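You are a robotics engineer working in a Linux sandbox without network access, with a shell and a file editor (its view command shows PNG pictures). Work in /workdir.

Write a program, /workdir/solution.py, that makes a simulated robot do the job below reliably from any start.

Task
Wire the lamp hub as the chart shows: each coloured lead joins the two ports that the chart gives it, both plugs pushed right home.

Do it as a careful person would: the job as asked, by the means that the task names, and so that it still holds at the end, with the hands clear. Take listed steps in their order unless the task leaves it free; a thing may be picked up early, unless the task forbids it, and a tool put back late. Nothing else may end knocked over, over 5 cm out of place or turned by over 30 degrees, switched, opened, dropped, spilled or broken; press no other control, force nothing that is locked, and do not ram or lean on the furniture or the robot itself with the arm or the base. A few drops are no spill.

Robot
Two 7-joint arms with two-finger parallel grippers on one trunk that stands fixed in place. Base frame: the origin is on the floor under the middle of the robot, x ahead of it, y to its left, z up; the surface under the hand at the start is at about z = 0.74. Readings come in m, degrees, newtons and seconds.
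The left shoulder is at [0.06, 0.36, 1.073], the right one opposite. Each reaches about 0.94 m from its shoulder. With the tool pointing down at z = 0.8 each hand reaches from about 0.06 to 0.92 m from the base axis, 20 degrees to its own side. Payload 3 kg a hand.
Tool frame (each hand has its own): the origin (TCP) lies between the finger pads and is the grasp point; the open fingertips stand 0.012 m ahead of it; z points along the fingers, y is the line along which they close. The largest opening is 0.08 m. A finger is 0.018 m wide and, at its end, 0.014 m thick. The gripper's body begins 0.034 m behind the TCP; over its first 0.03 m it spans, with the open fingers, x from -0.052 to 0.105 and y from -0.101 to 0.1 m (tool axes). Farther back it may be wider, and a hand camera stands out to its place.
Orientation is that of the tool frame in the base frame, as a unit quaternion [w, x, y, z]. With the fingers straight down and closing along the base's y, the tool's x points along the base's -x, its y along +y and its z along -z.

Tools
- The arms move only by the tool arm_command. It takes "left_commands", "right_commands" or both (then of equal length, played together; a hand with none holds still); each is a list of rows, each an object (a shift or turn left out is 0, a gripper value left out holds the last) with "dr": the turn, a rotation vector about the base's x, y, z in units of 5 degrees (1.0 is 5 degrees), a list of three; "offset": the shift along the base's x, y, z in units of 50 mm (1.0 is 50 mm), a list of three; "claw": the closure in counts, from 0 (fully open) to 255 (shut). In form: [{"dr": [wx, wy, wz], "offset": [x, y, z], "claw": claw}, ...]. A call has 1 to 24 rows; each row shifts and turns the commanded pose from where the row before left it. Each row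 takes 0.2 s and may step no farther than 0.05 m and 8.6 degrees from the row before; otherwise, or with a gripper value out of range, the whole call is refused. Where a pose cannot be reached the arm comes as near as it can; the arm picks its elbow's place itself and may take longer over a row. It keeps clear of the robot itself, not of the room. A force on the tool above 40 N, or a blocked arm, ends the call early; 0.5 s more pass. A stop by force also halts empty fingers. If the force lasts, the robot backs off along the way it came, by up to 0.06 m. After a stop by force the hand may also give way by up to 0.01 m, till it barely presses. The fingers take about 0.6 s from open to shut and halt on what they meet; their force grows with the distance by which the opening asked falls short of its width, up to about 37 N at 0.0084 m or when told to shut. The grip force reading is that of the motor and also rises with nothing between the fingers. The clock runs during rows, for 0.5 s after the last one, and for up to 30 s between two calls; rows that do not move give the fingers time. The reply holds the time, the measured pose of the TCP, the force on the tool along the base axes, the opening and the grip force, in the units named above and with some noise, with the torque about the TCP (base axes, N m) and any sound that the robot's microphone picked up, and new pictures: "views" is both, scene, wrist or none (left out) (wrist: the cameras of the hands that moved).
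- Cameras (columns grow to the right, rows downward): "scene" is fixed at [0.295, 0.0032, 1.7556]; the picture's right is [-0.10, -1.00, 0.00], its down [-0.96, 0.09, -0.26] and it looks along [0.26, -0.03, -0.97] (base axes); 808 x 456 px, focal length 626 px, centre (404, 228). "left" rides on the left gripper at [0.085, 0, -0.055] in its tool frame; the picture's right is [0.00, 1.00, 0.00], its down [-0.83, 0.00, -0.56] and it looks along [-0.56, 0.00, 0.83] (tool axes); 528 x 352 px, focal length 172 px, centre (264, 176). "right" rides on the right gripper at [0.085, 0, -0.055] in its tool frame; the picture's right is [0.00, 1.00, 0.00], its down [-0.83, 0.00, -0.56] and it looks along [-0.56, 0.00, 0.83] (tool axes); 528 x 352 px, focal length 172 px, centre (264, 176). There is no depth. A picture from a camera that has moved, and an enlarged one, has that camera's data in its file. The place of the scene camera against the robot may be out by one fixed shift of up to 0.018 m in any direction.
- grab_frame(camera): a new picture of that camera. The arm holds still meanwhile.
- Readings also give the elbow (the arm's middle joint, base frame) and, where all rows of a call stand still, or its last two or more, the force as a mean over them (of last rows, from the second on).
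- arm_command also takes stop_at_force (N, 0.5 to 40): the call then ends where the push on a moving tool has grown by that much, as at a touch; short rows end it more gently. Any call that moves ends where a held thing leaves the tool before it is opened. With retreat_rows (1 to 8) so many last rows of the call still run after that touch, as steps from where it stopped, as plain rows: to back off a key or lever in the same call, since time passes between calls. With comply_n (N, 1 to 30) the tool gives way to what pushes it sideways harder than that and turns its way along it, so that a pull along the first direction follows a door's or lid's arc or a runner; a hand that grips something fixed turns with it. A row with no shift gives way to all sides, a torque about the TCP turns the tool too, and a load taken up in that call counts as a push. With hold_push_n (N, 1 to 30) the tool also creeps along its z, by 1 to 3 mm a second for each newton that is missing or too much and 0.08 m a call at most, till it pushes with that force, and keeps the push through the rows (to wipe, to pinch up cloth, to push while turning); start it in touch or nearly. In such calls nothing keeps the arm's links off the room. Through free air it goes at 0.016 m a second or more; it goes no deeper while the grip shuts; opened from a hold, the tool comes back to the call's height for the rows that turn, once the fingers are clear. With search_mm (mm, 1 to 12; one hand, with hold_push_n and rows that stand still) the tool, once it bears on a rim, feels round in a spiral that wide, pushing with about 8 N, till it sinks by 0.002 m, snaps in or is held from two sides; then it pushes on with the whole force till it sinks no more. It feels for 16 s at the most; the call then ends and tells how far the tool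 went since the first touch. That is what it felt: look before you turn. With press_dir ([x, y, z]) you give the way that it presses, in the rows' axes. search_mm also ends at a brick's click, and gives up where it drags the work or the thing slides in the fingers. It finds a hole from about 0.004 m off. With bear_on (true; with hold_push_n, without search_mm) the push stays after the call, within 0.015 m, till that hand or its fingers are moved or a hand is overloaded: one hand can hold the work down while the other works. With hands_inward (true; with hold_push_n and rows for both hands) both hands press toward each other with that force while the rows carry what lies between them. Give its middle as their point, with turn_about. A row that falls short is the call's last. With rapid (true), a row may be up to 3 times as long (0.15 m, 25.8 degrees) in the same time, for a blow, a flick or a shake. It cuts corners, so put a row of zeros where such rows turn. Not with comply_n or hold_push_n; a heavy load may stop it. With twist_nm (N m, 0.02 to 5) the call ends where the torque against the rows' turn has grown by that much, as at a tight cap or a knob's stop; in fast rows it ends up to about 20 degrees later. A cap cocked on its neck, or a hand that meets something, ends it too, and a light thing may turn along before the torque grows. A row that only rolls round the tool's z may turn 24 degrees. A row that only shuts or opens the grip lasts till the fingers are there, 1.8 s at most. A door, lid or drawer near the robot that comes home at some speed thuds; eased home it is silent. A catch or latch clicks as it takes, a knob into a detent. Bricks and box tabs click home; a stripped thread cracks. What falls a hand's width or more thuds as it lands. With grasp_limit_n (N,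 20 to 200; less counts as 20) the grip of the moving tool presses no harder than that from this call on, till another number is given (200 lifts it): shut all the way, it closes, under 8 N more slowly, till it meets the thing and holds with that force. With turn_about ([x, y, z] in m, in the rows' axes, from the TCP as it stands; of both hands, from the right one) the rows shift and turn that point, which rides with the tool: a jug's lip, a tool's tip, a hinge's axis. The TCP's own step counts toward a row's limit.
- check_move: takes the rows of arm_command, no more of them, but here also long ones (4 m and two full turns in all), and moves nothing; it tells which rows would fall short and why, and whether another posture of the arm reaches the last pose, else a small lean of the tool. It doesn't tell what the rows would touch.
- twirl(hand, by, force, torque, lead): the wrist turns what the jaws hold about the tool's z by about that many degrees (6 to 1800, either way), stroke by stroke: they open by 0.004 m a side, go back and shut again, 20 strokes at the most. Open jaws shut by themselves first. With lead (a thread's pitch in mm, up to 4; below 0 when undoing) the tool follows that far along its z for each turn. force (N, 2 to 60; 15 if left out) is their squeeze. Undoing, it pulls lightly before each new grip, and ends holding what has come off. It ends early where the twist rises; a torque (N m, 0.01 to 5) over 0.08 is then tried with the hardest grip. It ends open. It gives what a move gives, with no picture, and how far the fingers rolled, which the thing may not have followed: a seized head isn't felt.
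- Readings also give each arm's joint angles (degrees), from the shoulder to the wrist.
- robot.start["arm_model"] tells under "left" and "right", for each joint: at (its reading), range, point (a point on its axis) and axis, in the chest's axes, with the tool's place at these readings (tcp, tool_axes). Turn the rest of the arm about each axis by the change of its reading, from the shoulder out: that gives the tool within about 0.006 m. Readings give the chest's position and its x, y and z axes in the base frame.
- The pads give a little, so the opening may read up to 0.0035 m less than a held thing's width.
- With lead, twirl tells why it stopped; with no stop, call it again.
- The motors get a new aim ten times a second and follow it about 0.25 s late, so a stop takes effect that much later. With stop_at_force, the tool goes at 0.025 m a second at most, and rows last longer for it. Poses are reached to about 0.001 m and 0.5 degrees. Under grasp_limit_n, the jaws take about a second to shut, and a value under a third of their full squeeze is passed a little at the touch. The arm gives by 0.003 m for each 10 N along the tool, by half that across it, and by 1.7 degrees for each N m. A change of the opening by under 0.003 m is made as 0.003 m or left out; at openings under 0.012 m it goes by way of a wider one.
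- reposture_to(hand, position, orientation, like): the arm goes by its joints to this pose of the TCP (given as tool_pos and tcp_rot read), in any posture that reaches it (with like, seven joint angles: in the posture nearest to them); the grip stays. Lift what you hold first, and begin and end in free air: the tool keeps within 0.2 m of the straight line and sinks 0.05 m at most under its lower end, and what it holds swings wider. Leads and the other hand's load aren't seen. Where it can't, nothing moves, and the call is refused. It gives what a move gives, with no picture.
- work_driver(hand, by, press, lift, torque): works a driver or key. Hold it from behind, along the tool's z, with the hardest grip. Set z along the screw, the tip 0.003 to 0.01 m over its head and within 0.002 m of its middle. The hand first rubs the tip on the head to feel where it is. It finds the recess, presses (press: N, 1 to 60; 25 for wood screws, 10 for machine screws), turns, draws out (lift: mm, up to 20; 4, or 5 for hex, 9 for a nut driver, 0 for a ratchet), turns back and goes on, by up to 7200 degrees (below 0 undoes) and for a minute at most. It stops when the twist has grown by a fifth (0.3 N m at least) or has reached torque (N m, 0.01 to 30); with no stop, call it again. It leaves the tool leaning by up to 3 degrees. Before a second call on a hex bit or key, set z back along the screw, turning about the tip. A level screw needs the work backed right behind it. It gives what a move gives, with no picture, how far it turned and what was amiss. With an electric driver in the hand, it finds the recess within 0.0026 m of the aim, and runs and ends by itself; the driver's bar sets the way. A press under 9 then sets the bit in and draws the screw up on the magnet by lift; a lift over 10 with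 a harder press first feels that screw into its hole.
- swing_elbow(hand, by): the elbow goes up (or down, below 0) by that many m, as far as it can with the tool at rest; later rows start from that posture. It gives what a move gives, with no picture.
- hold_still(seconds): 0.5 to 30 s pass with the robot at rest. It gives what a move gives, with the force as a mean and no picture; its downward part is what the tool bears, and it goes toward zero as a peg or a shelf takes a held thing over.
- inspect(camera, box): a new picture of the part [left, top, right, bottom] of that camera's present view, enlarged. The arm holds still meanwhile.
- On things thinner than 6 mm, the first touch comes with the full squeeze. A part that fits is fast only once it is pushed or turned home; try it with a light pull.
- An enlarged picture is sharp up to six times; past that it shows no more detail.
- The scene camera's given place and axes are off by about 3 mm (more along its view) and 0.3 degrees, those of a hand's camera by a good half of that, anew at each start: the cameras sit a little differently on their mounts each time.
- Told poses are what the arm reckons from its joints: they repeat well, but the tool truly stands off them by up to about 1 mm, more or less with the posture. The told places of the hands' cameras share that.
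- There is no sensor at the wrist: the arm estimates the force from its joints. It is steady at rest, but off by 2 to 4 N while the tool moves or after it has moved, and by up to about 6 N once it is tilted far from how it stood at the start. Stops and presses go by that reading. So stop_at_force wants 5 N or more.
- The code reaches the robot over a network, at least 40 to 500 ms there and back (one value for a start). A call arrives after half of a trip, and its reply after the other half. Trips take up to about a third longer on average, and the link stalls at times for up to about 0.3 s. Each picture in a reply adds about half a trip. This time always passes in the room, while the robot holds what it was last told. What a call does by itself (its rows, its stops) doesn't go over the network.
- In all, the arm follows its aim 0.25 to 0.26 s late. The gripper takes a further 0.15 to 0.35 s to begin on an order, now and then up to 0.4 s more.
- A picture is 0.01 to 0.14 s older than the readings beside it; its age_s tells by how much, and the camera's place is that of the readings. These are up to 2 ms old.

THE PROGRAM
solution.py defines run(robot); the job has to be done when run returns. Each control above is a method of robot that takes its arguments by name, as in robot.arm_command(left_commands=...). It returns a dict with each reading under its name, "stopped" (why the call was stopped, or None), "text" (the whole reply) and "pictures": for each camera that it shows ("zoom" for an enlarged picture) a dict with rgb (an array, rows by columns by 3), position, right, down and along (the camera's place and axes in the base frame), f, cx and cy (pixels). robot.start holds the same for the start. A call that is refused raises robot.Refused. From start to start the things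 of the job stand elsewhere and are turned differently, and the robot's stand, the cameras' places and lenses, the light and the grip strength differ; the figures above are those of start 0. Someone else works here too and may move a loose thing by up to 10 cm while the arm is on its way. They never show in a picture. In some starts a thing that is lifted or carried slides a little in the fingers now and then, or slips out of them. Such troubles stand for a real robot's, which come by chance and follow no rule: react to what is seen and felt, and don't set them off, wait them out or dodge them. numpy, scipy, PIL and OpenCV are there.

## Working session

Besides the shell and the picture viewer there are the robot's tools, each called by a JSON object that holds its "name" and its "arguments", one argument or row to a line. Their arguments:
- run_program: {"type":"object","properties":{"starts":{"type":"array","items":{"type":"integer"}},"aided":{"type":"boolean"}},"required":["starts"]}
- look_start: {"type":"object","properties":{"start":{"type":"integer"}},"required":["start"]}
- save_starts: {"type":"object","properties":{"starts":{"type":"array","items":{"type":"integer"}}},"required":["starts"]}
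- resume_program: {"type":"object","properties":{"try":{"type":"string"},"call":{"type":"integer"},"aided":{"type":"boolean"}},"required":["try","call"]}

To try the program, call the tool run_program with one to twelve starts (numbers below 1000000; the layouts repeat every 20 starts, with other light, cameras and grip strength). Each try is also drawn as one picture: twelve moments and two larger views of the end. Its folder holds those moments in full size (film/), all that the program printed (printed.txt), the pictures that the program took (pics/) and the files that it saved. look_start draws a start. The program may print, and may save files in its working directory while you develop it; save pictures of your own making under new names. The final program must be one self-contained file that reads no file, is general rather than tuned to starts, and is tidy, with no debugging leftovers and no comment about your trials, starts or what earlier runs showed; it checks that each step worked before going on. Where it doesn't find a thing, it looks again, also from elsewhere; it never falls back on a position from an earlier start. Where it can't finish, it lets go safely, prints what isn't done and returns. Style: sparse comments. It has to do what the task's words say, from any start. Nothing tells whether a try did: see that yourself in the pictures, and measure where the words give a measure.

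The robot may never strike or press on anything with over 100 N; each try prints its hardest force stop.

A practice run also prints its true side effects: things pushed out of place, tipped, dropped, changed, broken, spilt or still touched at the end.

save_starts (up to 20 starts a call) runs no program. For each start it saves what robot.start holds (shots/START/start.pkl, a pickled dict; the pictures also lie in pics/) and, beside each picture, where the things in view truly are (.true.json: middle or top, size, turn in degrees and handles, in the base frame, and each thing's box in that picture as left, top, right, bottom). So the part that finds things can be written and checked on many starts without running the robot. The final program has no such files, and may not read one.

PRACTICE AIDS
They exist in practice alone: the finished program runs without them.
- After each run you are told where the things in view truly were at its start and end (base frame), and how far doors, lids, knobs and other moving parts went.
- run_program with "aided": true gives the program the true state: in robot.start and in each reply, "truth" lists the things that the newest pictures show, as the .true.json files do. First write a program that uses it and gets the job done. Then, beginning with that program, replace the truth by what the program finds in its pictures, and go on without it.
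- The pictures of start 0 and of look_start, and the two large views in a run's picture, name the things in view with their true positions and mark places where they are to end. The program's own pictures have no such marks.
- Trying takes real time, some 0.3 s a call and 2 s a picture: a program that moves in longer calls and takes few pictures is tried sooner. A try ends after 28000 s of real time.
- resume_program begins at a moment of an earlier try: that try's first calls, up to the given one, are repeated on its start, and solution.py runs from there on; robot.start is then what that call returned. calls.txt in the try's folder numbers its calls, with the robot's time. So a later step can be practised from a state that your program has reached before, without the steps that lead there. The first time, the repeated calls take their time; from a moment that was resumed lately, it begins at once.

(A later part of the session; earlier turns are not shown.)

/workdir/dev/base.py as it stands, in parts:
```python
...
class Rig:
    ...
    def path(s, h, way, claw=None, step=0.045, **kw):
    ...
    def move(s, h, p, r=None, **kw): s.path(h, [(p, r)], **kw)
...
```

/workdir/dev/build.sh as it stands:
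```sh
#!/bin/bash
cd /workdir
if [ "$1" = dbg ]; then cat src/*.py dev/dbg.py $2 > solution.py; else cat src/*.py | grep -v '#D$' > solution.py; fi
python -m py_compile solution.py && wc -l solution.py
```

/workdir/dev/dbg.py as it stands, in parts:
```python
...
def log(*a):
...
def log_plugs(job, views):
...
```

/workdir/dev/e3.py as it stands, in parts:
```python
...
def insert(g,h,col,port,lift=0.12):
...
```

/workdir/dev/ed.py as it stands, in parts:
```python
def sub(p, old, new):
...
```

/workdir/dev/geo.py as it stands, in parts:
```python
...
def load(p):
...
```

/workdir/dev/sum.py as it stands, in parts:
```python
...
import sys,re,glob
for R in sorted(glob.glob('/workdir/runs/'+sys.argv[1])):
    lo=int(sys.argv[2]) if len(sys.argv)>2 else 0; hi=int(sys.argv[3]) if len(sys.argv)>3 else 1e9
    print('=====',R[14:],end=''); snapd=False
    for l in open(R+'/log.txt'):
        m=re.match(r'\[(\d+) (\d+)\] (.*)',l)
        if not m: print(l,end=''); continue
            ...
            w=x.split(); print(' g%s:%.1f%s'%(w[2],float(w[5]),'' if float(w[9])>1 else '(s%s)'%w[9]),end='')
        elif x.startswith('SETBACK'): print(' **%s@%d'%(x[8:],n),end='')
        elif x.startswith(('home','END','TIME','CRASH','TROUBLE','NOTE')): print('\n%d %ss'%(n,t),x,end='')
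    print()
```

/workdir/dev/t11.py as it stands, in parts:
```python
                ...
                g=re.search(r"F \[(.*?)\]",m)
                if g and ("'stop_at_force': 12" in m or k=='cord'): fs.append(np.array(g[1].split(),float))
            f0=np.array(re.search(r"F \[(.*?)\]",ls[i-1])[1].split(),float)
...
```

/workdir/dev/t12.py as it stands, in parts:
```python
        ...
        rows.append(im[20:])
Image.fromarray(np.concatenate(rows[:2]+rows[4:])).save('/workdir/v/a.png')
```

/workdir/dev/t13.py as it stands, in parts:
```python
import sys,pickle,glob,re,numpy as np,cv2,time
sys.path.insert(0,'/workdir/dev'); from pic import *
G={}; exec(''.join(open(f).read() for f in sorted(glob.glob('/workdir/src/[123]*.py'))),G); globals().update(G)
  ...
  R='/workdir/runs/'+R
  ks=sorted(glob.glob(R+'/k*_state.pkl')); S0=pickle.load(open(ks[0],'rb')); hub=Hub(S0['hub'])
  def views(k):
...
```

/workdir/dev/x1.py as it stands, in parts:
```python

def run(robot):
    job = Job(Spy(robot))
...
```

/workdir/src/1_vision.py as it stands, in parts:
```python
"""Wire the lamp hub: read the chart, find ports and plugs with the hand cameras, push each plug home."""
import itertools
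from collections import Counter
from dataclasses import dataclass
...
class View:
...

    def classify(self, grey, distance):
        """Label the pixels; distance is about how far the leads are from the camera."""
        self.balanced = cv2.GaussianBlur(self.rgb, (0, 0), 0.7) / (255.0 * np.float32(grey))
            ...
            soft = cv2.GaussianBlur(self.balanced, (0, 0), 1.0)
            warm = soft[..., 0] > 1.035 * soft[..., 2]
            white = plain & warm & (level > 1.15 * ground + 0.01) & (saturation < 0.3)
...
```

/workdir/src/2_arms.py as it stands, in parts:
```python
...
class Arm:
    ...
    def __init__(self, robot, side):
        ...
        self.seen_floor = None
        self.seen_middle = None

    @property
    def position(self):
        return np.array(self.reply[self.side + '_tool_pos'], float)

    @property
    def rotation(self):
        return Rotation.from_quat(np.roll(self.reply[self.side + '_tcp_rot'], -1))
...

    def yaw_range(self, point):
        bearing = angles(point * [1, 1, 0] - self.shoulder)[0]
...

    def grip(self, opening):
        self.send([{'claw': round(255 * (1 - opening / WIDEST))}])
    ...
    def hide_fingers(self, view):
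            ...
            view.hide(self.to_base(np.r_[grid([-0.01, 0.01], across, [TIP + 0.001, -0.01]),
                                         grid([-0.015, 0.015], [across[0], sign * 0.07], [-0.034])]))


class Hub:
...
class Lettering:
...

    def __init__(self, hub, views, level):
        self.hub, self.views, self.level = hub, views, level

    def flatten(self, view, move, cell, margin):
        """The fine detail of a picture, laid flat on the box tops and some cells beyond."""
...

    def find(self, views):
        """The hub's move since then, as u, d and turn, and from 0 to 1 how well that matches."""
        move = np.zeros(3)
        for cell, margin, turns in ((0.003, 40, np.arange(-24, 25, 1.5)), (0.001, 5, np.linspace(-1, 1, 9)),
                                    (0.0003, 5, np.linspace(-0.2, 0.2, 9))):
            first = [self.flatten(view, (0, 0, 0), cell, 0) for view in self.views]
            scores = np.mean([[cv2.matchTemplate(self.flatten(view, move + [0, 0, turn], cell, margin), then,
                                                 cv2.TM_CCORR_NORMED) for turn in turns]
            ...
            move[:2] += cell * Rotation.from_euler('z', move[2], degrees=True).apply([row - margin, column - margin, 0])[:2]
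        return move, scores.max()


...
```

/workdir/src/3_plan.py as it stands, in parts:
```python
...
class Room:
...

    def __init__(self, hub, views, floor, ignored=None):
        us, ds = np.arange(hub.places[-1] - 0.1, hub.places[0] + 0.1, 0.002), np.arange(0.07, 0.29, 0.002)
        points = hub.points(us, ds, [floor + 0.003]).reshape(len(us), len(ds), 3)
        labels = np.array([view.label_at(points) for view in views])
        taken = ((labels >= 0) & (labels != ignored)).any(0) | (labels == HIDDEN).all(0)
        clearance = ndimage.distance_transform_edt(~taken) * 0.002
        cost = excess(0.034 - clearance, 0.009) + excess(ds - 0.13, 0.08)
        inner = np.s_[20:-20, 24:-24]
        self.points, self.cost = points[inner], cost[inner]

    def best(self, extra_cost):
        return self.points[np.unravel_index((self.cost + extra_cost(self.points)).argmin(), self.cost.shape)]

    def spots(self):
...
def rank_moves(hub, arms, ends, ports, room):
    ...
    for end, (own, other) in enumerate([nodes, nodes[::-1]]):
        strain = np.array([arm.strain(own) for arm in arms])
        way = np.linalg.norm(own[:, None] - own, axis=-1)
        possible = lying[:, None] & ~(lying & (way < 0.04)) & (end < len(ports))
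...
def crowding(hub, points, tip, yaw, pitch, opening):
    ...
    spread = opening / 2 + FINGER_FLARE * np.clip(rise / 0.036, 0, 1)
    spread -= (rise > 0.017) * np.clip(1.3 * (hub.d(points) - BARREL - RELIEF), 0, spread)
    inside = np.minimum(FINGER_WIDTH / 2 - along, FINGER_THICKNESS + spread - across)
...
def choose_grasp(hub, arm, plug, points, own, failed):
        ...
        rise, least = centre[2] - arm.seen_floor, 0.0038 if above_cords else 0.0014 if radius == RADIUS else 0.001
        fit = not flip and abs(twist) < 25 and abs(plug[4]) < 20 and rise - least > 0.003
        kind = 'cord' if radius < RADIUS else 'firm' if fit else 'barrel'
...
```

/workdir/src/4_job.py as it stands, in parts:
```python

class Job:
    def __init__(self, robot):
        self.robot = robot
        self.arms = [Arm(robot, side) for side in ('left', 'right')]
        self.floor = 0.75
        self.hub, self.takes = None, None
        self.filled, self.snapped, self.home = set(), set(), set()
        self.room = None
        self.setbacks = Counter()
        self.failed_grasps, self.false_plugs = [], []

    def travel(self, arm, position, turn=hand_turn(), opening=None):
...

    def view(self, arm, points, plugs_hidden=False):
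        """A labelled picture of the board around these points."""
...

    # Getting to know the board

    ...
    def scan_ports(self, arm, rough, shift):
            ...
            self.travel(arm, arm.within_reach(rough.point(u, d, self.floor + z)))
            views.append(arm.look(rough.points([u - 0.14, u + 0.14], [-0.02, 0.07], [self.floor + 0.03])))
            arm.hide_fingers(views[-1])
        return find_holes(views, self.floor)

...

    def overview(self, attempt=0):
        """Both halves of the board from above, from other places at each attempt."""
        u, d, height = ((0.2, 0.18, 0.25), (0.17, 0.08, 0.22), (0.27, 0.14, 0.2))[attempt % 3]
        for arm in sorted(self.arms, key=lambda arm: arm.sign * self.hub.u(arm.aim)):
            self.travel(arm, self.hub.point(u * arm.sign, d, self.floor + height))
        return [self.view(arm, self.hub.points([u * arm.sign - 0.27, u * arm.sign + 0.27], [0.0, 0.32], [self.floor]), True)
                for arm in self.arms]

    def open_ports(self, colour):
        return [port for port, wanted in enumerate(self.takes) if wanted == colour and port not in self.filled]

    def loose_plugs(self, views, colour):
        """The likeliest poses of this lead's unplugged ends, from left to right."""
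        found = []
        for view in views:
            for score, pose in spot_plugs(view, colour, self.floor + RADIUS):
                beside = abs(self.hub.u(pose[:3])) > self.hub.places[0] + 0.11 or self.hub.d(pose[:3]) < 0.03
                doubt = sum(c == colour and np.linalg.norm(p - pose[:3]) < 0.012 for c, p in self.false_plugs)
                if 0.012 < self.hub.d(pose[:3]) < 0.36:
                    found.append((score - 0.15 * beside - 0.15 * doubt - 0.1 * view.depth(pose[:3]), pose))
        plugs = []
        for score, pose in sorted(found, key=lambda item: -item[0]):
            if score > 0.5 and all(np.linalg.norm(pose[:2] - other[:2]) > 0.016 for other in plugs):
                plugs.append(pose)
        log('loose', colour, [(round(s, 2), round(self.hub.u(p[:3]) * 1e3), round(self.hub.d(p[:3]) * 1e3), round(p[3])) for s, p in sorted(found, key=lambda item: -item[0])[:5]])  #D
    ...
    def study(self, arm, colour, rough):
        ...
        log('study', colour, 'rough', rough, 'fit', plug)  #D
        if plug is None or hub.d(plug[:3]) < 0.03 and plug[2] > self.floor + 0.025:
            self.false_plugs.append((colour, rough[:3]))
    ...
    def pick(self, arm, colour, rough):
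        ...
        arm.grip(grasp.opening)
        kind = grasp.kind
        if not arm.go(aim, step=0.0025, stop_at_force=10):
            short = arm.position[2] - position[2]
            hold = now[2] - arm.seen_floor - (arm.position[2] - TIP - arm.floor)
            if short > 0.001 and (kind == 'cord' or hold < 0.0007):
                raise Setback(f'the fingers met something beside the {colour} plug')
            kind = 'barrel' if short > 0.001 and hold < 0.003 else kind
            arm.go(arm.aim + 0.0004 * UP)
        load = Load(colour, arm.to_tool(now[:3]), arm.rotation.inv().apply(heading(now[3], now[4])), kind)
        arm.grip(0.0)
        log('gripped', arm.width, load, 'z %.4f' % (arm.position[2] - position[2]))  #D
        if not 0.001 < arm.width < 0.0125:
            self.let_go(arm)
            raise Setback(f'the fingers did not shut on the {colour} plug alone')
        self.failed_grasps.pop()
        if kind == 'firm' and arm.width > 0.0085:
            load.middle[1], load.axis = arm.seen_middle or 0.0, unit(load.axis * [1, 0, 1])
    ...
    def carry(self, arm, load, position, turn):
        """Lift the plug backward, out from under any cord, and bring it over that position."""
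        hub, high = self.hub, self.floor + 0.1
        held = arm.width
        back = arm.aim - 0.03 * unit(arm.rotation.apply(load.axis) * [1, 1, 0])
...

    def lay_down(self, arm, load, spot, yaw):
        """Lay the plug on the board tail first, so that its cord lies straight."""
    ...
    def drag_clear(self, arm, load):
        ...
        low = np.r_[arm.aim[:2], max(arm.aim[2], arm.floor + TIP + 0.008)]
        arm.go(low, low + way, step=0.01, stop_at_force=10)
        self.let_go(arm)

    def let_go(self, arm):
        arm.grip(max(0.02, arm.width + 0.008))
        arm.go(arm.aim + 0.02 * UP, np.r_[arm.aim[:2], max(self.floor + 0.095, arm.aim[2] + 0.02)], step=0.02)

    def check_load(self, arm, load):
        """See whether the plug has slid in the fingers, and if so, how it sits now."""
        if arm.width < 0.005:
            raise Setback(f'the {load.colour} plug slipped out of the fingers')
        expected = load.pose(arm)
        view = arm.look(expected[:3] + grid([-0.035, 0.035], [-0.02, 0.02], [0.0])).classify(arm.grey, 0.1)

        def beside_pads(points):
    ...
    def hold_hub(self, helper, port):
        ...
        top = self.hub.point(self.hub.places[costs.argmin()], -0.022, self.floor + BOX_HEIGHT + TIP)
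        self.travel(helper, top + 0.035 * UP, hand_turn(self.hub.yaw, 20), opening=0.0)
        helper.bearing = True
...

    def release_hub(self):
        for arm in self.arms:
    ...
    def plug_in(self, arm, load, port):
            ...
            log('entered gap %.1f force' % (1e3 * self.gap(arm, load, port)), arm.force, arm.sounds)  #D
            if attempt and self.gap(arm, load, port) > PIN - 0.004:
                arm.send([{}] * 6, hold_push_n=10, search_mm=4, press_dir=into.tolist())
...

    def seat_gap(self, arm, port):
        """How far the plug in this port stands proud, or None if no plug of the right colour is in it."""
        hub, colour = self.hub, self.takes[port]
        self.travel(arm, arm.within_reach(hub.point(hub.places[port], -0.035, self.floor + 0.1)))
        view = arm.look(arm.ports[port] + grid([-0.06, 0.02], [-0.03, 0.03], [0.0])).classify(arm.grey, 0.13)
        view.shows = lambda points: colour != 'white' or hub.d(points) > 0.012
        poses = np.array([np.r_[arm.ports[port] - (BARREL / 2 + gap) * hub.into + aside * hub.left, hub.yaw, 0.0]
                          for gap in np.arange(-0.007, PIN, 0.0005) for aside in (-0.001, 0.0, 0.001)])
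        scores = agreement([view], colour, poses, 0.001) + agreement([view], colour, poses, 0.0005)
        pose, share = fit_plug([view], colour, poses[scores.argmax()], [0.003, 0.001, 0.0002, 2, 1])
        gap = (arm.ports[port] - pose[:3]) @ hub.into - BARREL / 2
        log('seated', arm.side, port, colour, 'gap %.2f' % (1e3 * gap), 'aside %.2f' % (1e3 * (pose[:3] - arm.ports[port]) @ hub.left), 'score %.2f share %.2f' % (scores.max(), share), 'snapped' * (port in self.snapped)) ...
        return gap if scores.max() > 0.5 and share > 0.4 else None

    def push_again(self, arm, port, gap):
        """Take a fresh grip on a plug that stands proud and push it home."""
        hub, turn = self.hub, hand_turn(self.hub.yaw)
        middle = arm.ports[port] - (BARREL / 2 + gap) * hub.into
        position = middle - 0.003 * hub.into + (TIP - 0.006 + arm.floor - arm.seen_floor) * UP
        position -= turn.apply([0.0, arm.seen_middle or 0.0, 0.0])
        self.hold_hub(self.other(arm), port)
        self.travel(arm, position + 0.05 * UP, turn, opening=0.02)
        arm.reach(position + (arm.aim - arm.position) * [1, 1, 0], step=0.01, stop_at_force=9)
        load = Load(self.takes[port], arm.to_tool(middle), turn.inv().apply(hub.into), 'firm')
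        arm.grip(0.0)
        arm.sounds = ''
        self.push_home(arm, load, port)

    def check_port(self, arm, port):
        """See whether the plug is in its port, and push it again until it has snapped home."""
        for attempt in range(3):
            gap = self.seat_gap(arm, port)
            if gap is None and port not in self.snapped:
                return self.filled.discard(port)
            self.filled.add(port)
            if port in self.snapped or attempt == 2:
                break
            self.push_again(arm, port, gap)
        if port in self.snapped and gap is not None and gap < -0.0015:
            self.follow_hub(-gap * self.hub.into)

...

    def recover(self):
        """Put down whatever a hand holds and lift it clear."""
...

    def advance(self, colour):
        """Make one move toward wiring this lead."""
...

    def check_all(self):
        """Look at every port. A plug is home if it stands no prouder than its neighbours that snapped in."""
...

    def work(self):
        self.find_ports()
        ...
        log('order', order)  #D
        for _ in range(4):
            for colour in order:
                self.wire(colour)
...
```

```bash
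cd /workdir; cat > dev/raw.py <<'E'
# raw log lines of a run between two calls, shortened: python dev/raw.py RUN from to
import sys,re
lo,hi=int(sys.argv[2]),int(sys.argv[3])
for l in open('/workdir/runs/'+sys.argv[1]+'/log.txt'):
    m=re.match(r'\[(\d+) (\d+)\] (.*)',l)
    if m and lo<=int(m[1])<=hi:
        x=re.sub(r'\s+',' ',m[3]).replace("'stop_at_force': ",'f').replace('[ ','[').replace(' ]',']').replace('0.0','.0').replace('[0.','[.').replace(' 0.',' .')
        x=re.sub(r'\["stopped in row (\d+).*as much as was asked.*',r'row\1',x)
        x=re.sub(r'(\.\d{4})\d+',r'\1',x)
        print(m[1],x[:190])
E
cd dev; python - <<'E'
from ed import *
# ---- vision
sub('V','''    def classify(self, grey, distance):
        """Label the pixels; distance is about how far the leads are from the camera."""''','''    def classify(self, grey, distance, warmth=1.035):
        """Label the pixels; distance is about how far the leads are from the camera."""''')
sub('V','soft[..., 0] > 1.035 * soft[..., 2]','soft[..., 0] > warmth * soft[..., 2]')

# ---- arms
sub('A','''        self.seen_middle = None

''','''        self.seen_middle = None
        self.troubles = []

''')
sub('A','''    @property
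    def width(self):''','''    @property
    def tension(self):
        return np.linalg.norm(self.force[:2])

    @property
    def width(self):''')
sub('A','''    def grip(self, opening):''','''    def unwind(self):
        """Bring the arm back to the posture it began in, before its joints wander to their ends."""
        first, now = (list(reply[self.side + '_joint angles']) for reply in (self.robot.start, self.reply))
        if abs(now[2] - first[2]) > 15:
            with contextlib.suppress(self.robot.Refused):
                self.reply = self.robot.reposture_to(hand=self.side, position=self.aim.tolist(), like=first,
                                                     orientation=np.roll(self.turn.as_quat(), 1).tolist())
                log('unwound', self.side, np.round(now), np.round(self.reply[self.side + '_joint angles']), self.position - self.aim)  #D
                if self.reply['stopped']:
                    self.rest()

    def grip(self, opening):''')
sub('V','import itertools\n','import contextlib\nimport itertools\n')
between('A','    def __init__(self, hub, views, level):','    def flatten(','''    SEARCH = ((0.003, 40, np.arange(-24, 25, 1.5)), (0.001, 5, np.linspace(-1, 1, 9)), (0.0003, 5, np.linspace(-0.2, 0.2, 9)))

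    def __init__(self, hub, views, level):
        self.hub, self.level, self.move = hub, level, np.zeros(3)
        self.first = [[self.flatten(view, self.move, cell, 0) for view in views] for cell, _, _ in self.SEARCH]

''')
between('A','''        for cell, margin, turns in ((0.003, 40''','''            scores = np.mean(''','''        for (cell, margin, turns), first in zip(self.SEARCH, self.first):
''')

# ---- plan
between('P','''    def __init__(self, hub, views, floor, ignored=None):''','''    def best(self''','''    def __init__(self, hub, views, floor, ignored=None):
        us, ds = np.arange(hub.places[-1] - 0.1, hub.places[0] + 0.1, 0.002), np.arange(0.07, 0.32, 0.002)
        points = hub.points(us, ds, floor + np.arange(0.003, 0.05, 0.004)).reshape(len(us), len(ds), -1, 3)
        labels = np.array([view.label_at(points) for view in views])
        lead, unseen = (labels >= 0) & (labels != ignored), labels == HIDDEN
        taken = (lead.any(0) & (lead | unseen).all(0)).any(-1) | (lead.any(0) | unseen.all(0))[..., 0]
        clearance = ndimage.distance_transform_edt(~(taken & (ds < 0.27))) * 0.002
        behind = np.minimum(np.roll(clearance, -20, 1), np.roll(clearance, -35, 1))
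        cost = excess(0.034 - clearance, 0.009) + excess(0.06 - clearance, 0.03) + excess(0.025 - behind, 0.015)
        inner = np.s_[20:-20, 24:-39]
        self.points, self.cost = points[..., 0, :][inner], (cost + excess(ds - 0.19, 0.05))[inner]

''')
sub('P','''        strain = np.array([arm.strain(own) for arm in arms])
''','''        strain = np.array([arm.strain(own) + sum(1.5 * (np.linalg.norm(own - place, axis=1) < 0.025) for place in arm.troubles)
                           for arm in arms])
''')
sub('P','''abs(plug[4]) < 20 and rise''','''-25 < plug[4] < 20 and rise''')
sub('P','''(rise > 0.017) * np.clip''','''(rise > 0.021) * np.clip''')
E
cd ..; cat > dev/t14.py <<'E'
# room cost maps + plan at given state files: RUN:call:colour ...
import sys,pickle,glob,re,numpy as np,cv2,time
sys.path.insert(0,'/workdir/dev'); from pic import *
G={'log':lambda *a:None}; exec(''.join(open(f).read() for f in sorted(glob.glob('/workdir/src/*.py'))),G); globals().update(G)
rows=[]
for a in sys.argv[1:]:
    R,c,colour=a.split(':'); R='/workdir/runs/'+R
    k=min(glob.glob(R+'/k*_state.pkl'),key=lambda k:abs(int(k[-14:-10])-int(c))); c=int(k[-14:-10]); S=pickle.load(open(k,'rb')); hub=Hub(S['hub']); fl=S['floor']
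    T=sorted(t for t in table(R) if t<=c)[-2:]
    vs=[View(picture(R,cc)) for cc in T]
    for v,g in zip(vs,S['grey']):
        v.hide(v.eye+[0.085,0,-0.055]+grid([-0.01,0.01],[-0.027,0.027],[-0.013,0.034]))
        v.hide(hub.points(hub.places[[0, -1]] + [0.04, -0.04], [0.009, -0.06], fl + np.array([0, BOX_HEIGHT])))
        v.classify(g,0.33)
    room=Room(hub,vs,fl,COLOURS.index(colour))
    us,ds=np.arange(0.42,-0.42,-0.001),np.arange(0,0.34,0.001)
    P=hub.points(us,ds,[fl]).reshape(len(us),len(ds),3).transpose(1,0,2)
    ims=[cv2.remap(v.rgb,*np.moveaxis(v.project(P).astype(np.float32),-1,0),cv2.INTER_LINEAR) for v in vs]
    im=np.where((us>0)[None,:,None],ims[0],ims[1]).astype(np.uint8).copy()
    for p,co in zip(*room.spots()):
        x,y=int((0.42-hub.u(p))*1000),int(hub.d(p)*1000); cv2.circle(im,(x,y),3,(0,0,0),-1); cv2.putText(im,'%.1f'%co,(x-12,y+16),0,0.36,(255,255,0))
    rows.append(im)
if len(rows)%2: rows.append(rows[0]*0)
Image.fromarray(np.concatenate([np.concatenate(rows[i:i+2],1) for i in range(0,len(rows),2)])).save('/workdir/v/a.png')
E
python dev/sum.py 010_start104 400 800 | cut -c1-100; python dev/t14.py 010_start104:415:orange 010_start104:521:blue 010_start104:620:purple 010_start112:677:purple
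```

```text
===== 010_start104 16N g11:0.8
415 orange (239,55,-1) L P7 cord/32 got-cord
435 orange (242,118,-4) L P7 14N g7:-1.8
481 orange (177,66,-8) L P2 firm/4 13N g2:1.2
521 blue (350,65,1) L P4 11N g4:0.5
560 blue (290,64,15) L (1,132)
584 blue (-7,119,-56) R P10 13N g10:1.2
625 purple (-362,63,1) R (-121,192)
649 purple (-294,67,-8) L P5 cord/36 got-cord
669 purple (-296,131,-5) L P5 miss 16N g5:0.6
719 purple (-96,158,-53) L P0 16N g0:-1.5 g0:-1.7 g1:-1.4 g2:-0.8 g3:-1.5 g4:-1.2 g5:-0.4 g6:-1.9 g7
791 1492s home [0, 1, 2, 3, 4, 5, 6, 7, 8, 9, 10, 11, 12, 13] proud []
792 1497s END set()
```

View /workdir/v/a.png

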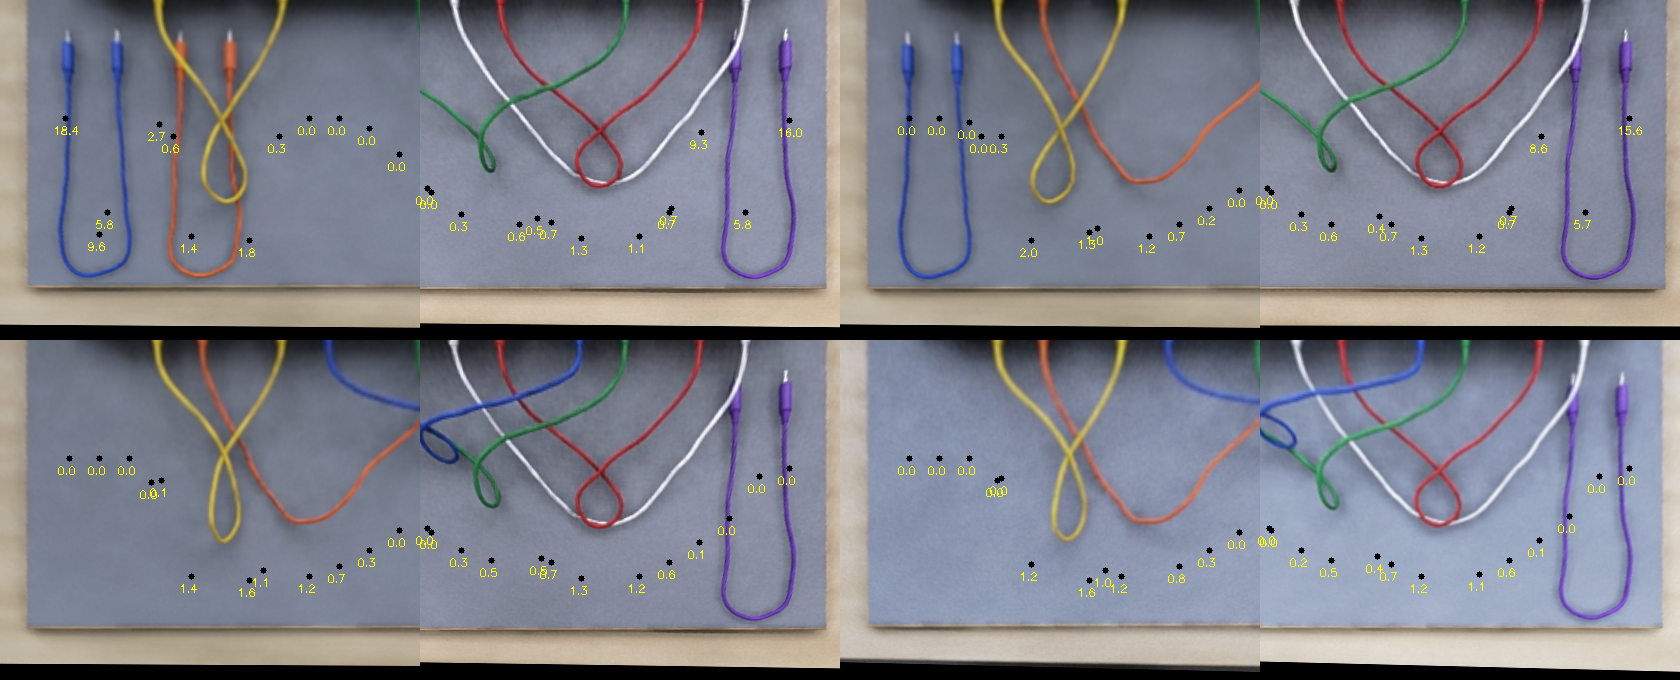

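```bash
cd /workdir/dev; python - <<'E'
from ed import *
sub('J','''

class Job:
''','''

TIME_LIMIT = 7000


class Job:
''')
sub('J','''        self.hub, self.takes = None, None
''','''        self.hub = self.takes = self.lettering = self.room = None
''')
sub('J','''        self.room = None
        self.setbacks = Counter()
''','')
between('J','''    def view(self, arm, points, plugs_hidden=False):''','''    # Getting to know''','''    def label(self, arm, view, distance, plugs_hidden=False):
        """Tell the leads in a picture by their colours, leaving out the hub."""
        hub = self.hub
        view.hide(hub.points(hub.places[[0, -1]] + [0.04, -0.04], [0.009, -0.06], self.floor + np.array([0, BOX_HEIGHT])))
        for port in self.filled if plugs_hidden else ():
            view.hide(hub.ports[port] + grid([-BARREL - RELIEF, 0], [-0.009, 0.009], [-0.008, 0.008]))
        return view.classify(arm.grey, distance)

    def view(self, arm, points):
        """A labelled picture of the board around these points."""
        view = arm.hide_fingers(arm.look(points))
        return self.label(arm, view, view.depth(points.mean(0)))

''')
sub('A','''                                         grid([-0.015, 0.015], [across[0], sign * 0.07], [-0.034])]))
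''','''                                         grid([-0.015, 0.015], [across[0], sign * 0.07], [-0.034])]))
        return view
''')
sub('J','''            views.append(arm.look(rough.points([u - 0.14, u + 0.14], [-0.02, 0.07], [self.floor + 0.03])))
            arm.hide_fingers(views[-1])
''','''            view = arm.look(rough.points([u - 0.14, u + 0.14], [-0.02, 0.07], [self.floor + 0.03]))
            views.append(arm.hide_fingers(view))
''')
between('J','''    def overview(self, attempt=0):''','''    def open_ports''','''    def overview(self, attempt=0):
        """Both halves of the board from above, from other places at each attempt."""
        u, d, height = ((0.2, 0.18, 0.25), (0.17, 0.08, 0.22), (0.27, 0.14, 0.2))[attempt % 3]
        for _ in range(3):
            for arm in sorted(self.arms, key=lambda arm: arm.sign * self.hub.u(arm.aim)):
                self.travel(arm, self.hub.point(u * arm.sign, d, self.floor + height), opening=0.0)
                arm.unwind()
            areas = [self.hub.points(u * arm.sign + np.array([-0.27, 0.27]), [0.0, 0.32], [self.floor]) for arm in self.arms]
            views = [arm.hide_fingers(arm.look(area)) for arm, area in zip(self.arms, areas)]
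            if self.follow_hub(views) < 0.01:
                break
        return [self.label(arm, view, view.depth(area.mean(0)), True) for arm, view, area in zip(self.arms, views, areas)]

    def follow_hub(self, views):
        """Move the ports along with the hub, which slides easily. Returns how far they went."""
        if self.lettering is None:
            self.lettering = Lettering(self.hub, views, self.floor + BOX_HEIGHT, [arm.ports for arm in self.arms])
            return 0.0
        before = self.hub.ports
        self.arms[0].ports, self.arms[1].ports = self.lettering.follow(views)
        self.hub = Hub((self.arms[0].ports + self.arms[1].ports) / 2)
        return np.linalg.norm(self.hub.ports - before, axis=1).max()

''')
sub('A','''    def __init__(self, hub, views, level):
        self.hub, self.level, self.move = hub, level, np.zeros(3)
''','''    def __init__(self, hub, views, level, ports):
        self.hub, self.level, self.ports, self.move = hub, level, ports, np.zeros(3)
''')
sub('A','''    def find(self, views):
        """The hub's move since then, as u, d and turn, and from 0 to 1 how well that matches."""''','''    def follow(self, views):
        """Where the ports are now."""''')
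sub('A','''        return move, scores.max()
''','''        log('hub at', move * [1e3, 1e3, 1], 'score %.2f' % scores.max())  #D
        if scores.max() < 0.3:
            raise Setback('the hub was not found again')
        if abs(move[0] - self.move[0]) < 0.0015:
            move[0] = self.move[0]
        self.move = move
        return [self.hub.moved(ports, *move) for ports in self.ports]
''')
between('J','''                beside = abs(''','''        plugs = []
        for score''','''                u, d = abs(self.hub.u(pose[:3])) - self.hub.places[0], self.hub.d(pose[:3])
                doubt = sum(c == colour and np.linalg.norm(p - pose[:3]) < 0.012 for c, p in self.false_plugs)
                if u < 0.16 and 0.012 < d < 0.34:
                    found.append((score - 0.15 * (doubt + (u > 0.11 or d < 0.035)) - 0.1 * view.depth(pose[:3]), pose))
''')
sub('J','''        if plug is None or hub.d(plug[:3]) < 0.03 and plug[2] > self.floor + 0.025:''','''        if plug is None or hub.d(plug[:3]) < 0.035 and plug[2] > self.floor + 0.025:''')
between('J','''        kind = grasp.kind
''','''        load = Load(colour''','''        kind = grasp.kind
        if not arm.go(aim, step=0.0025, stop_at_force=10) or arm.force[2] > 7:
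            short = arm.position[2] - position[2]
            hold = now[2] - arm.seen_floor - (arm.position[2] - TIP - arm.floor)
            if short > 0.001 and (kind == 'cord' or hold < 0.0007):
                raise Setback(f'the fingers met something beside the {colour} plug')
            kind = 'barrel' if short > 0.001 and hold < 0.003 else kind
            arm.go(arm.aim + 0.0004 * UP)
            if arm.force[2] > 7:
                arm.go(arm.aim + 0.001 * UP)
''')
sub('J','''        if not 0.001 < arm.width < 0.0125:''','''        if not 0.001 < arm.width < 0.0107:''')
sub('J','''        self.failed_grasps.pop()
''','')
between('J','''        hub, high = self.hub, self.floor + 0.1
''','''    def lay_down(''','''        hub, high, held = self.hub, self.floor + 0.1, arm.width
        back = arm.aim - 0.03 * unit(arm.rotation.apply(load.axis) * [1, 1, 0])
        above = hub.point(hub.u(back), max(hub.d(back), 0.09), high)
        beyond = hub.point(hub.u(position), max(hub.d(position), 0.09), high)
        way_back = [(arm.aim + 0.002 * UP, arm.turn)]
        for stops, spin in (([arm.aim + 0.008 * UP, above], arm.turn), ([beyond], turn), ([position], turn)):
            for path in (stops, stops[-1:], stops[-1:]):
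                arrived = arm.go(*path, turn=spin, stop_at_force=8)
                if arm.width < 0.5 * held:
                    raise Setback(f'the {load.colour} plug slipped out of the fingers')
                if arrived or arm.tension > 6:
                    break
            if not arrived or arm.tension > 6:
                for place, posed in way_back[::-1]:
                    arm.go(place, turn=posed, stop_at_force=14)
                self.let_go(arm)
                raise Setback(f'the {load.colour} lead is caught')
            way_back.append((arm.aim, arm.turn))

''')
sub('J','''        arm.go(low, low + way, step=0.01, stop_at_force=10)
''','''        if not arm.go(low, low + way, step=0.01, stop_at_force=8) and arm.tension > 5:
            arm.go(arm.aim - 0.01 * unit(way))
''')
between('J','''    def let_go(self, arm):''','''    def check_load(''','''    def let_go(self, arm):
        """Open and rise, giving way to any cord that still hangs on a finger."""
        arm.grip(max(0.02, arm.width + 0.008))
        arm.go(arm.aim + 0.02 * UP, np.r_[arm.aim[:2], max(self.floor + 0.095, arm.aim[2] + 0.02)], step=0.02)
        for _ in range(5):
            if arm.tension < 5.5:
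                break
            log('NOTE hooked', arm.force)  #D
            arm.go(arm.aim + 0.015 * (UP + unit(arm.force * [1, 1, 0])))

''')
between('J','''        self.travel(helper, top + 0.035''','''    def release_hub''','''        self.travel(helper, top + 0.035 * UP, hand_turn(self.hub.yaw, 20), opening=0.014)
        helper.bearing = True
        helper.go(top + 0.008 * UP)
        if helper.go(top - 0.012 * UP, step=0.002, stop_at_force=7):
            raise Setback('the hub was not felt')
        for _ in range(3):
            helper.send([{}] * 4, hold_push_n=25, press_dir=[0, 0, -1], bear_on=True)
            log('holding at', self.hub.places[costs.argmin()], helper.position, helper.force)  #D
            if helper.force[2] > 12:
                break

''')
sub('J','''            if attempt and self.gap(arm, load, port) > PIN - 0.004:''','''            if self.gap(arm, load, port) > PIN - 0.004:''')
between('J','''    def seat_gap(self''','''    def push_again(''','''    def seat_gap(self, arm, port):
        """How far the plug in this port stands proud, or None if no plug of the right colour is in it."""
        hub, colour = self.hub, self.takes[port]
        poses = np.array([np.r_[arm.ports[port] - (BARREL / 2 + gap) * hub.into + aside * hub.left, hub.yaw, 0.0]
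                          for gap in np.arange(-0.007, PIN, 0.0005) for aside in np.linspace(-0.002, 0.002, 5)])
        for aside in (0.0, 0.04 * arm.sign):
            self.travel(arm, arm.within_reach(hub.point(hub.places[port] + aside, -0.035, self.floor + 0.1)))
            view = arm.look(arm.ports[port] + grid([-0.06, 0.02], [-0.03, 0.03], [0.0])).classify(arm.grey, 0.13, 0.92)
            view.shows = lambda points: colour != 'white' or hub.d(points) > 0.012
            scores = agreement([view], colour, poses, 0.001) + agreement([view], colour, poses, 0.0005)
            pose, share = fit_plug([view], colour, poses[scores.argmax()], [0.003, 0.001, 0.0002, 2, 1])
            gap = (arm.ports[port] - pose[:3]) @ hub.into - BARREL / 2
            log('seated', arm.side, port, colour, 'gap %.2f' % (1e3 * gap), 'aside %.2f' % (1e3 * (pose[:3] - arm.ports[port]) @ hub.left), 'score %.2f share %.2f' % (scores.max(), share), 'snapped' * (port in self.snapped))  #D
            if scores.max() > 0.6 and share > 0.4:
                return gap
        return None

''')
between('J','''    def push_again(''','''    def recover(''','''    def push_again(self, arm, port, gap):
        """Grip a plug that stands proud behind its barrel, where it cannot slide, and push it home."""
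        hub, turn = self.hub, hand_turn(self.hub.yaw)
        middle = arm.ports[port] - (BARREL / 2 + gap) * hub.into
        position = middle - (BARREL + FINGER_WIDTH + 0.004) / 2 * hub.into + (TIP - 0.007 + arm.floor - arm.seen_floor) * UP
        position -= turn.apply([0.0, arm.seen_middle or 0.0, 0.0])
        self.hold_hub(self.other(arm), port)
        self.travel(arm, position + 0.05 * UP, turn, opening=0.018)
        arm.reach(position + (arm.aim - arm.position) * [1, 1, 0], step=0.01, stop_at_force=9)
        load = Load(self.takes[port], arm.to_tool(middle), turn.inv().apply(hub.into), 'firm')
        arm.grip(0.0)
        arm.sounds = ''
        self.push_home(arm, load, port)

    def check_port(self, arm, port):
        """See whether the plug is in its port, and push it again until it has snapped home."""
        for attempt in range(3):
            gap = self.seat_gap(arm, port)
            if gap is None and port not in self.snapped:
                return self.filled.discard(port)
            self.filled.add(port)
            if port in self.snapped or attempt == 2:
                break
            self.push_again(arm, port, gap)

''')
between('J','''    def advance(self, colour):''','''    def check_all(''','''    def advance(self, colour, attempt):
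        """Make one move toward wiring this lead."""
        views = self.overview(attempt)
        hub, ports = self.hub, self.open_ports(colour)
        log_plugs(self, views)  #D
        plugs = self.loose_plugs(views, colour)
        if len(plugs) < len(ports):
            raise Setback(f'a {colour} plug was not found')
        ends = [pose[:3] for pose in plugs] + [hub.ports[port] for port in self.filled if self.takes[port] == colour]
        self.room = Room(hub, views, self.floor, COLOURS.index(colour))
        moves = rank_moves(hub, self.arms, ends, ports, self.room)
        if not moves:
            raise Setback(f'the {colour} lead is out of reach')
        cost, end, arm, target = moves[0]
        log('MOVE', colour, (round(hub.u(ends[end]) * 1e3), round(hub.d(ends[end]) * 1e3), round(plugs[end][3])), arm.side, 'port %d' % target if np.isscalar(target) else (round(hub.u(target) * 1e3), round(hub.d(target) * 1e3)), 'cost %.1f' % cost)  #D

        self.take_turn(arm)
        with arm.blaming(ends[end]):
            load = self.pick(arm, colour, plugs[end])
        if load.kind == 'cord':
            self.drag_clear(arm, load)
        elif np.isscalar(target) and load.kind == 'firm':
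            with arm.blaming(hub.ports[target] - BARREL / 2 * hub.into):
                self.plug_in(arm, load, target)
                self.check_port(arm, target)
                self.release_hub()
                if target not in self.filled:
                    raise Setback(f'the {colour} plug did not stay in its port')
        else:
            if np.isscalar(target):
                arm.troubles.append(ends[end])
                target = self.room.best(lambda points: excess(np.linalg.norm(points - arm.aim, axis=-1), 0.1)
                                        + np.minimum(arm.trouble(points), 50))
            apart = hub.u(target) - hub.u(ends[1 - end])
            with arm.blaming(target):
                self.lay_down(arm, load, target, hub.yaw + np.clip(110 * (apart - np.clip(apart, -0.05, 0.05)), -30, 30))
        self.failed_grasps.pop()

    def wire(self, colour):
        attempt = 0
        for _ in range(14):
            if not self.open_ports(colour) or max(arm.reply['time'] for arm in self.arms) > TIME_LIMIT:
                return
            try:
                self.advance(colour, attempt)
                attempt = 0
            except (Setback, self.robot.Refused) as setback:
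                log('SETBACK', setback)  #D
                attempt += 1
                self.recover()

''')
sub('A','''    def yaw_range(self''','''    def trouble(self, points):
        """The strain, and more at the places where this arm has failed before."""
        return self.strain(points) + sum(1.5 * (np.linalg.norm(points - place, axis=-1) < 0.025) for place in self.troubles)

    @contextlib.contextmanager
    def blaming(self, place):
        """Remember this place if a step there fails."""
        self.troubles.append(place)
        yield
        self.troubles.pop()

    def yaw_range(self''')
sub('P','''        strain = np.array([arm.strain(own) + sum(1.5 * (np.linalg.norm(own - place, axis=1) < 0.025) for place in arm.troubles)
                           for arm in arms])
''','''        strain = np.array([arm.trouble(own) for arm in arms])
''')
between('J','''    def check_all(''','''    def work(''','''    def check_all(self, attempt):
        """Look at every port. A plug is home if it stands no prouder than its neighbours that snapped in."""
        self.overview(attempt)
        owners = [self.arms[int(place < 0)] for place in self.hub.places]
        gaps = {}
        for port, arm in enumerate(owners):
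            self.take_turn(arm)
            gap = self.seat_gap(arm, port)
            if gap is not None:
                gaps[port] = gap
        self.filled = set(gaps)
        self.snapped &= self.filled
        level = {port: np.median([gaps[other] for other in sorted(self.snapped, key=lambda k: abs(k - port))[:5]] or [0])
                 for port in gaps}
        self.home = {port for port in gaps if gaps[port] < level[port] + 0.0022}
        log('home', sorted(self.home), 'proud', sorted(self.filled - self.home))  #D
        for port in sorted(self.filled - self.home):
            self.snapped.discard(port)
            self.take_turn(owners[port])
            self.check_port(owners[port], port)
            self.release_hub()

''')
between('J','''        for _ in range(4):
            for colour in order:''','''def run(robot)''','''        for attempt in range(4):
            for colour in order:
                self.wire(colour)
            try:
                self.check_all(attempt)
            except (Setback, self.robot.Refused) as setback:
                log('SETBACK', setback)  #D
                self.recover()
            if len(self.home) == len(self.takes):
                break


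''')
E
cd ..; sed -n '/def rank_moves/,/^def clears/p' src/3_plan.py | head -5; cat dev/t9.py | head -40; dev/build.sh dbg
```

```text
def rank_moves(hub, arms, ends, ports, room):
    """Every next move for one lead as (cost, end, arm, target), cheapest first.

    Its loose ends come first, one for each of its open ports. A target is a port's number or a free
    spot, where the other arm can take over or the cord is given slack. Moving one end turns and
# offline: planner on saved pictures, moved to every layout
import sys; sys.path.insert(0,'/workdir/dev')
from lab import *
import time, collections
R='/workdir/runs/008_start31'; G=greys(R)
places=np.array([0.2958,0.2558,0.2158,0.1457,0.1058,0.0657,0.0257,-0.0142,-0.0542,-0.0943,-0.1642,-0.2043,-0.2694,-0.3095])
hub0=Hub(np.c_[np.full(14,0.7267),0.0529+places,np.full(14,0.784)])
takes=['purple','yellow','orange','yellow','blue','purple','green','orange','white','red','blue','green','red','white']
lying=dict(blue=(350,302),orange=(240,192),green=(130,82),red=(20,-28),yellow=(-90,-138),white=(-200,-248),purple=(-310,-358))
LAY=[(0.628, -0.062), (0.679, 0.02), (0.579, 0.077), (0.576, -0.077), (0.63, 0.079), (0.579, -0.034), (0.677, 0.086), (0.684, -0.011), (0.675, 0.017), (0.576, 0.118), (0.584, -0.063), (0.726, 0.052), (0.726, -0.03), (0.628, 0.016), (0.579, 0.104), (0.632, 0.101), (0.683, 0.038), (0.685, 0.037), (0.579, -0.069), (0.585, 0.005)]
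class A(Arm):
    def __init__(s,side): s.side=side; s.sign=1 if side=='left' else -1; s.shoulder=np.array([0.06,0.36*s.sign,0])
arms=[A('left'),A('right')]
for call,colour in ((48,'yellow'),(201,'red'),(453,'green'),(589,'orange'),(864,'blue'),(969,'purple')):
    vs=[View(picture(R,c)).classify(g,0.35) for c,g in zip(last(R,call,2),G)]
    room=Room(hub0,vs,0.75,COLOURS.index(colour)); base=room.points.copy(); plans=collections.defaultdict(list)
    for k,(x,y) in enumerate(LAY):
        shift=np.array([x-0.7267,y-0.0529,0]); hub=Hub(hub0.ports+shift); room.points=base+shift
        ports=[k for k,c in enumerate(takes) if c==colour]
        ends=[hub.point(u/1e3,0.062,0.755) for u in lying[colour]]; out=[]; c0=None
        while ports and len(out)<9:
            c,e,a,tg=rank_moves(hub,arms,ends,ports,room)[0]; c0=c0 or c
            u=round(hub.u(ends[e])*1e3)
            if np.isscalar(tg): ports.remove(tg); ends=[ends[1-e],hub.ports[tg]]; out.append('%d%s>P%d'%(u,a.side[0],hub.places[tg]*1e3))
            else: ends[e]=tg; out.append('%d%s>(%d,%d)'%(u,a.side[0],hub.u(tg)*1e3,hub.d(tg)*1e3))
        plans[' '.join(out)].append('%d:%.0f'%(k,c0))
    for p,v in plans.items(): print(colour,p,'|',*v)
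1428 solution.py
```

```bash
cd /workdir/dev; python - <<'E'
from ed import *
sub('J','''                attempt += 1
                self.recover()
''','''                attempt += 1
                self.recover()
            if attempt == 4 and not self.filled:
                self.find_ports()
''')
sub('J','''        self.hub = Hub((self.arms[0].ports + self.arms[1].ports) / 2)
        log('hub',''','''        self.hub, self.lettering = Hub((self.arms[0].ports + self.arms[1].ports) / 2), None
        log('hub',''')
E
sed -i 's/s.shoulder=np.array(\[0.06,0.36\*s.sign,0\])/&; s.troubles=[]/' t9.py
python - <<'E'
import re
s=open('/workdir/dev/sum.py').read()
s=s.replace("        elif x.startswith('SETBACK')","        elif x.startswith('holding'):\n            if float(x.rstrip(']\\n ').split()[-1].lstrip('['))<12: print(' nohold',end='')\n        elif x.startswith('hub at'): hubat=x\n        elif x.startswith('SETBACK')")
s=s.replace("x[8:],n)","x[8:70],n)").replace("x,end='')\n    print()","x[:300].replace('[0, 1, 2, 3, 4, 5, 6, 7, 8, 9, 10, 11, 12, 13]','all'),end='')\n    print(' ',hubat)").replace("snapd=False","hubat=''")
open('/workdir/dev/sum.py','w').write(s)
E
cd ..; dev/build.sh dbg; python dev/t9.py 2>&1 | cut -c1-150 | tail -22; python -m pyflakes solution.py 2>&1 | head
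```

```text
1430 solution.py
yellow -138r>(-143,188) -144l>P145 -90l>P255 | 12:7
red -28r>P-94 20r>P-269 | 0:3 1:3 2:3 3:3 4:3 5:3 6:3 7:3 8:3 9:3 10:3 11:3 12:3 13:3 14:3 15:3 16:3 17:3 18:3 19:3
green 82r>P25 130r>P-204 | 0:3 1:3 2:3 3:3 4:3 5:3 7:3 8:3 9:3 10:3 12:3 13:3 14:3 15:4 16:4 17:4 18:3 19:3
green 130l>P25 82r>P-204 | 6:5
green 82l>P25 130l>(20,118) 20r>P-204 | 11:5
orange 240l>P-14 192l>P215 | 0:3 1:3 2:3 3:3 4:3 5:3 6:3 7:3 8:3 9:3 10:3 11:3 12:3 13:3 14:3 15:3 16:3 17:3 18:3 19:3
blue 350l>P105 302r>P-164 | 0:5 3:4 5:5 10:4 18:4
blue 350l>P105 302l>(230,184) 230r>P-164 | 1:6 7:6 8:6 12:6
blue 350l>P105 302l>(4,170) 4r>P-164 | 2:7 4:7 9:7 14:7 15:7
blue 350l>P105 302l>(198,208) 198r>P-164 | 6:6 11:6
blue 350l>P105 302l>(260,156) 260r>P-164 | 13:6
blue 350l>P105 302l>(226,188) 226r>P-164 | 16:6 17:6
blue 350l>P105 302l>(290,118) 290r>P-164 | 19:7
purple -358r>(-53,118) -310r>(198,206) -54l>P65 198l>P295 | 0:14 10:15 18:15
purple -310r>(-279,214) -358r>(-99,234) -280l>P65 -100l>P295 | 1:13 8:13 11:13 16:13 17:13
purple -358r>(-131,234) -310l>P65 -132l>P295 | 2:10 4:11 14:10 15:10
purple -358r>(-53,118) -310r>(138,230) -54l>P65 138l>P295 | 3:15
purple -358r>(-53,118) -310r>(2,210) 2l>P65 -54l>P295 | 5:15
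purple -310r>(-309,186) -358r>(-99,234) -310l>P65 -100l>P295 | 6:13 13:13
purple -310r>(-249,216) -358r>(2,210) -250l>P65 2l>P295 | 7:13
purple -358l>(-131,234) -310l>P65 -132l>P295 | 9:10
purple -358r>(-131,234) -310r>(2,210) -132l>P65 2l>P295 | 12:14 19:15
python3.13: No module named pyflakes
```

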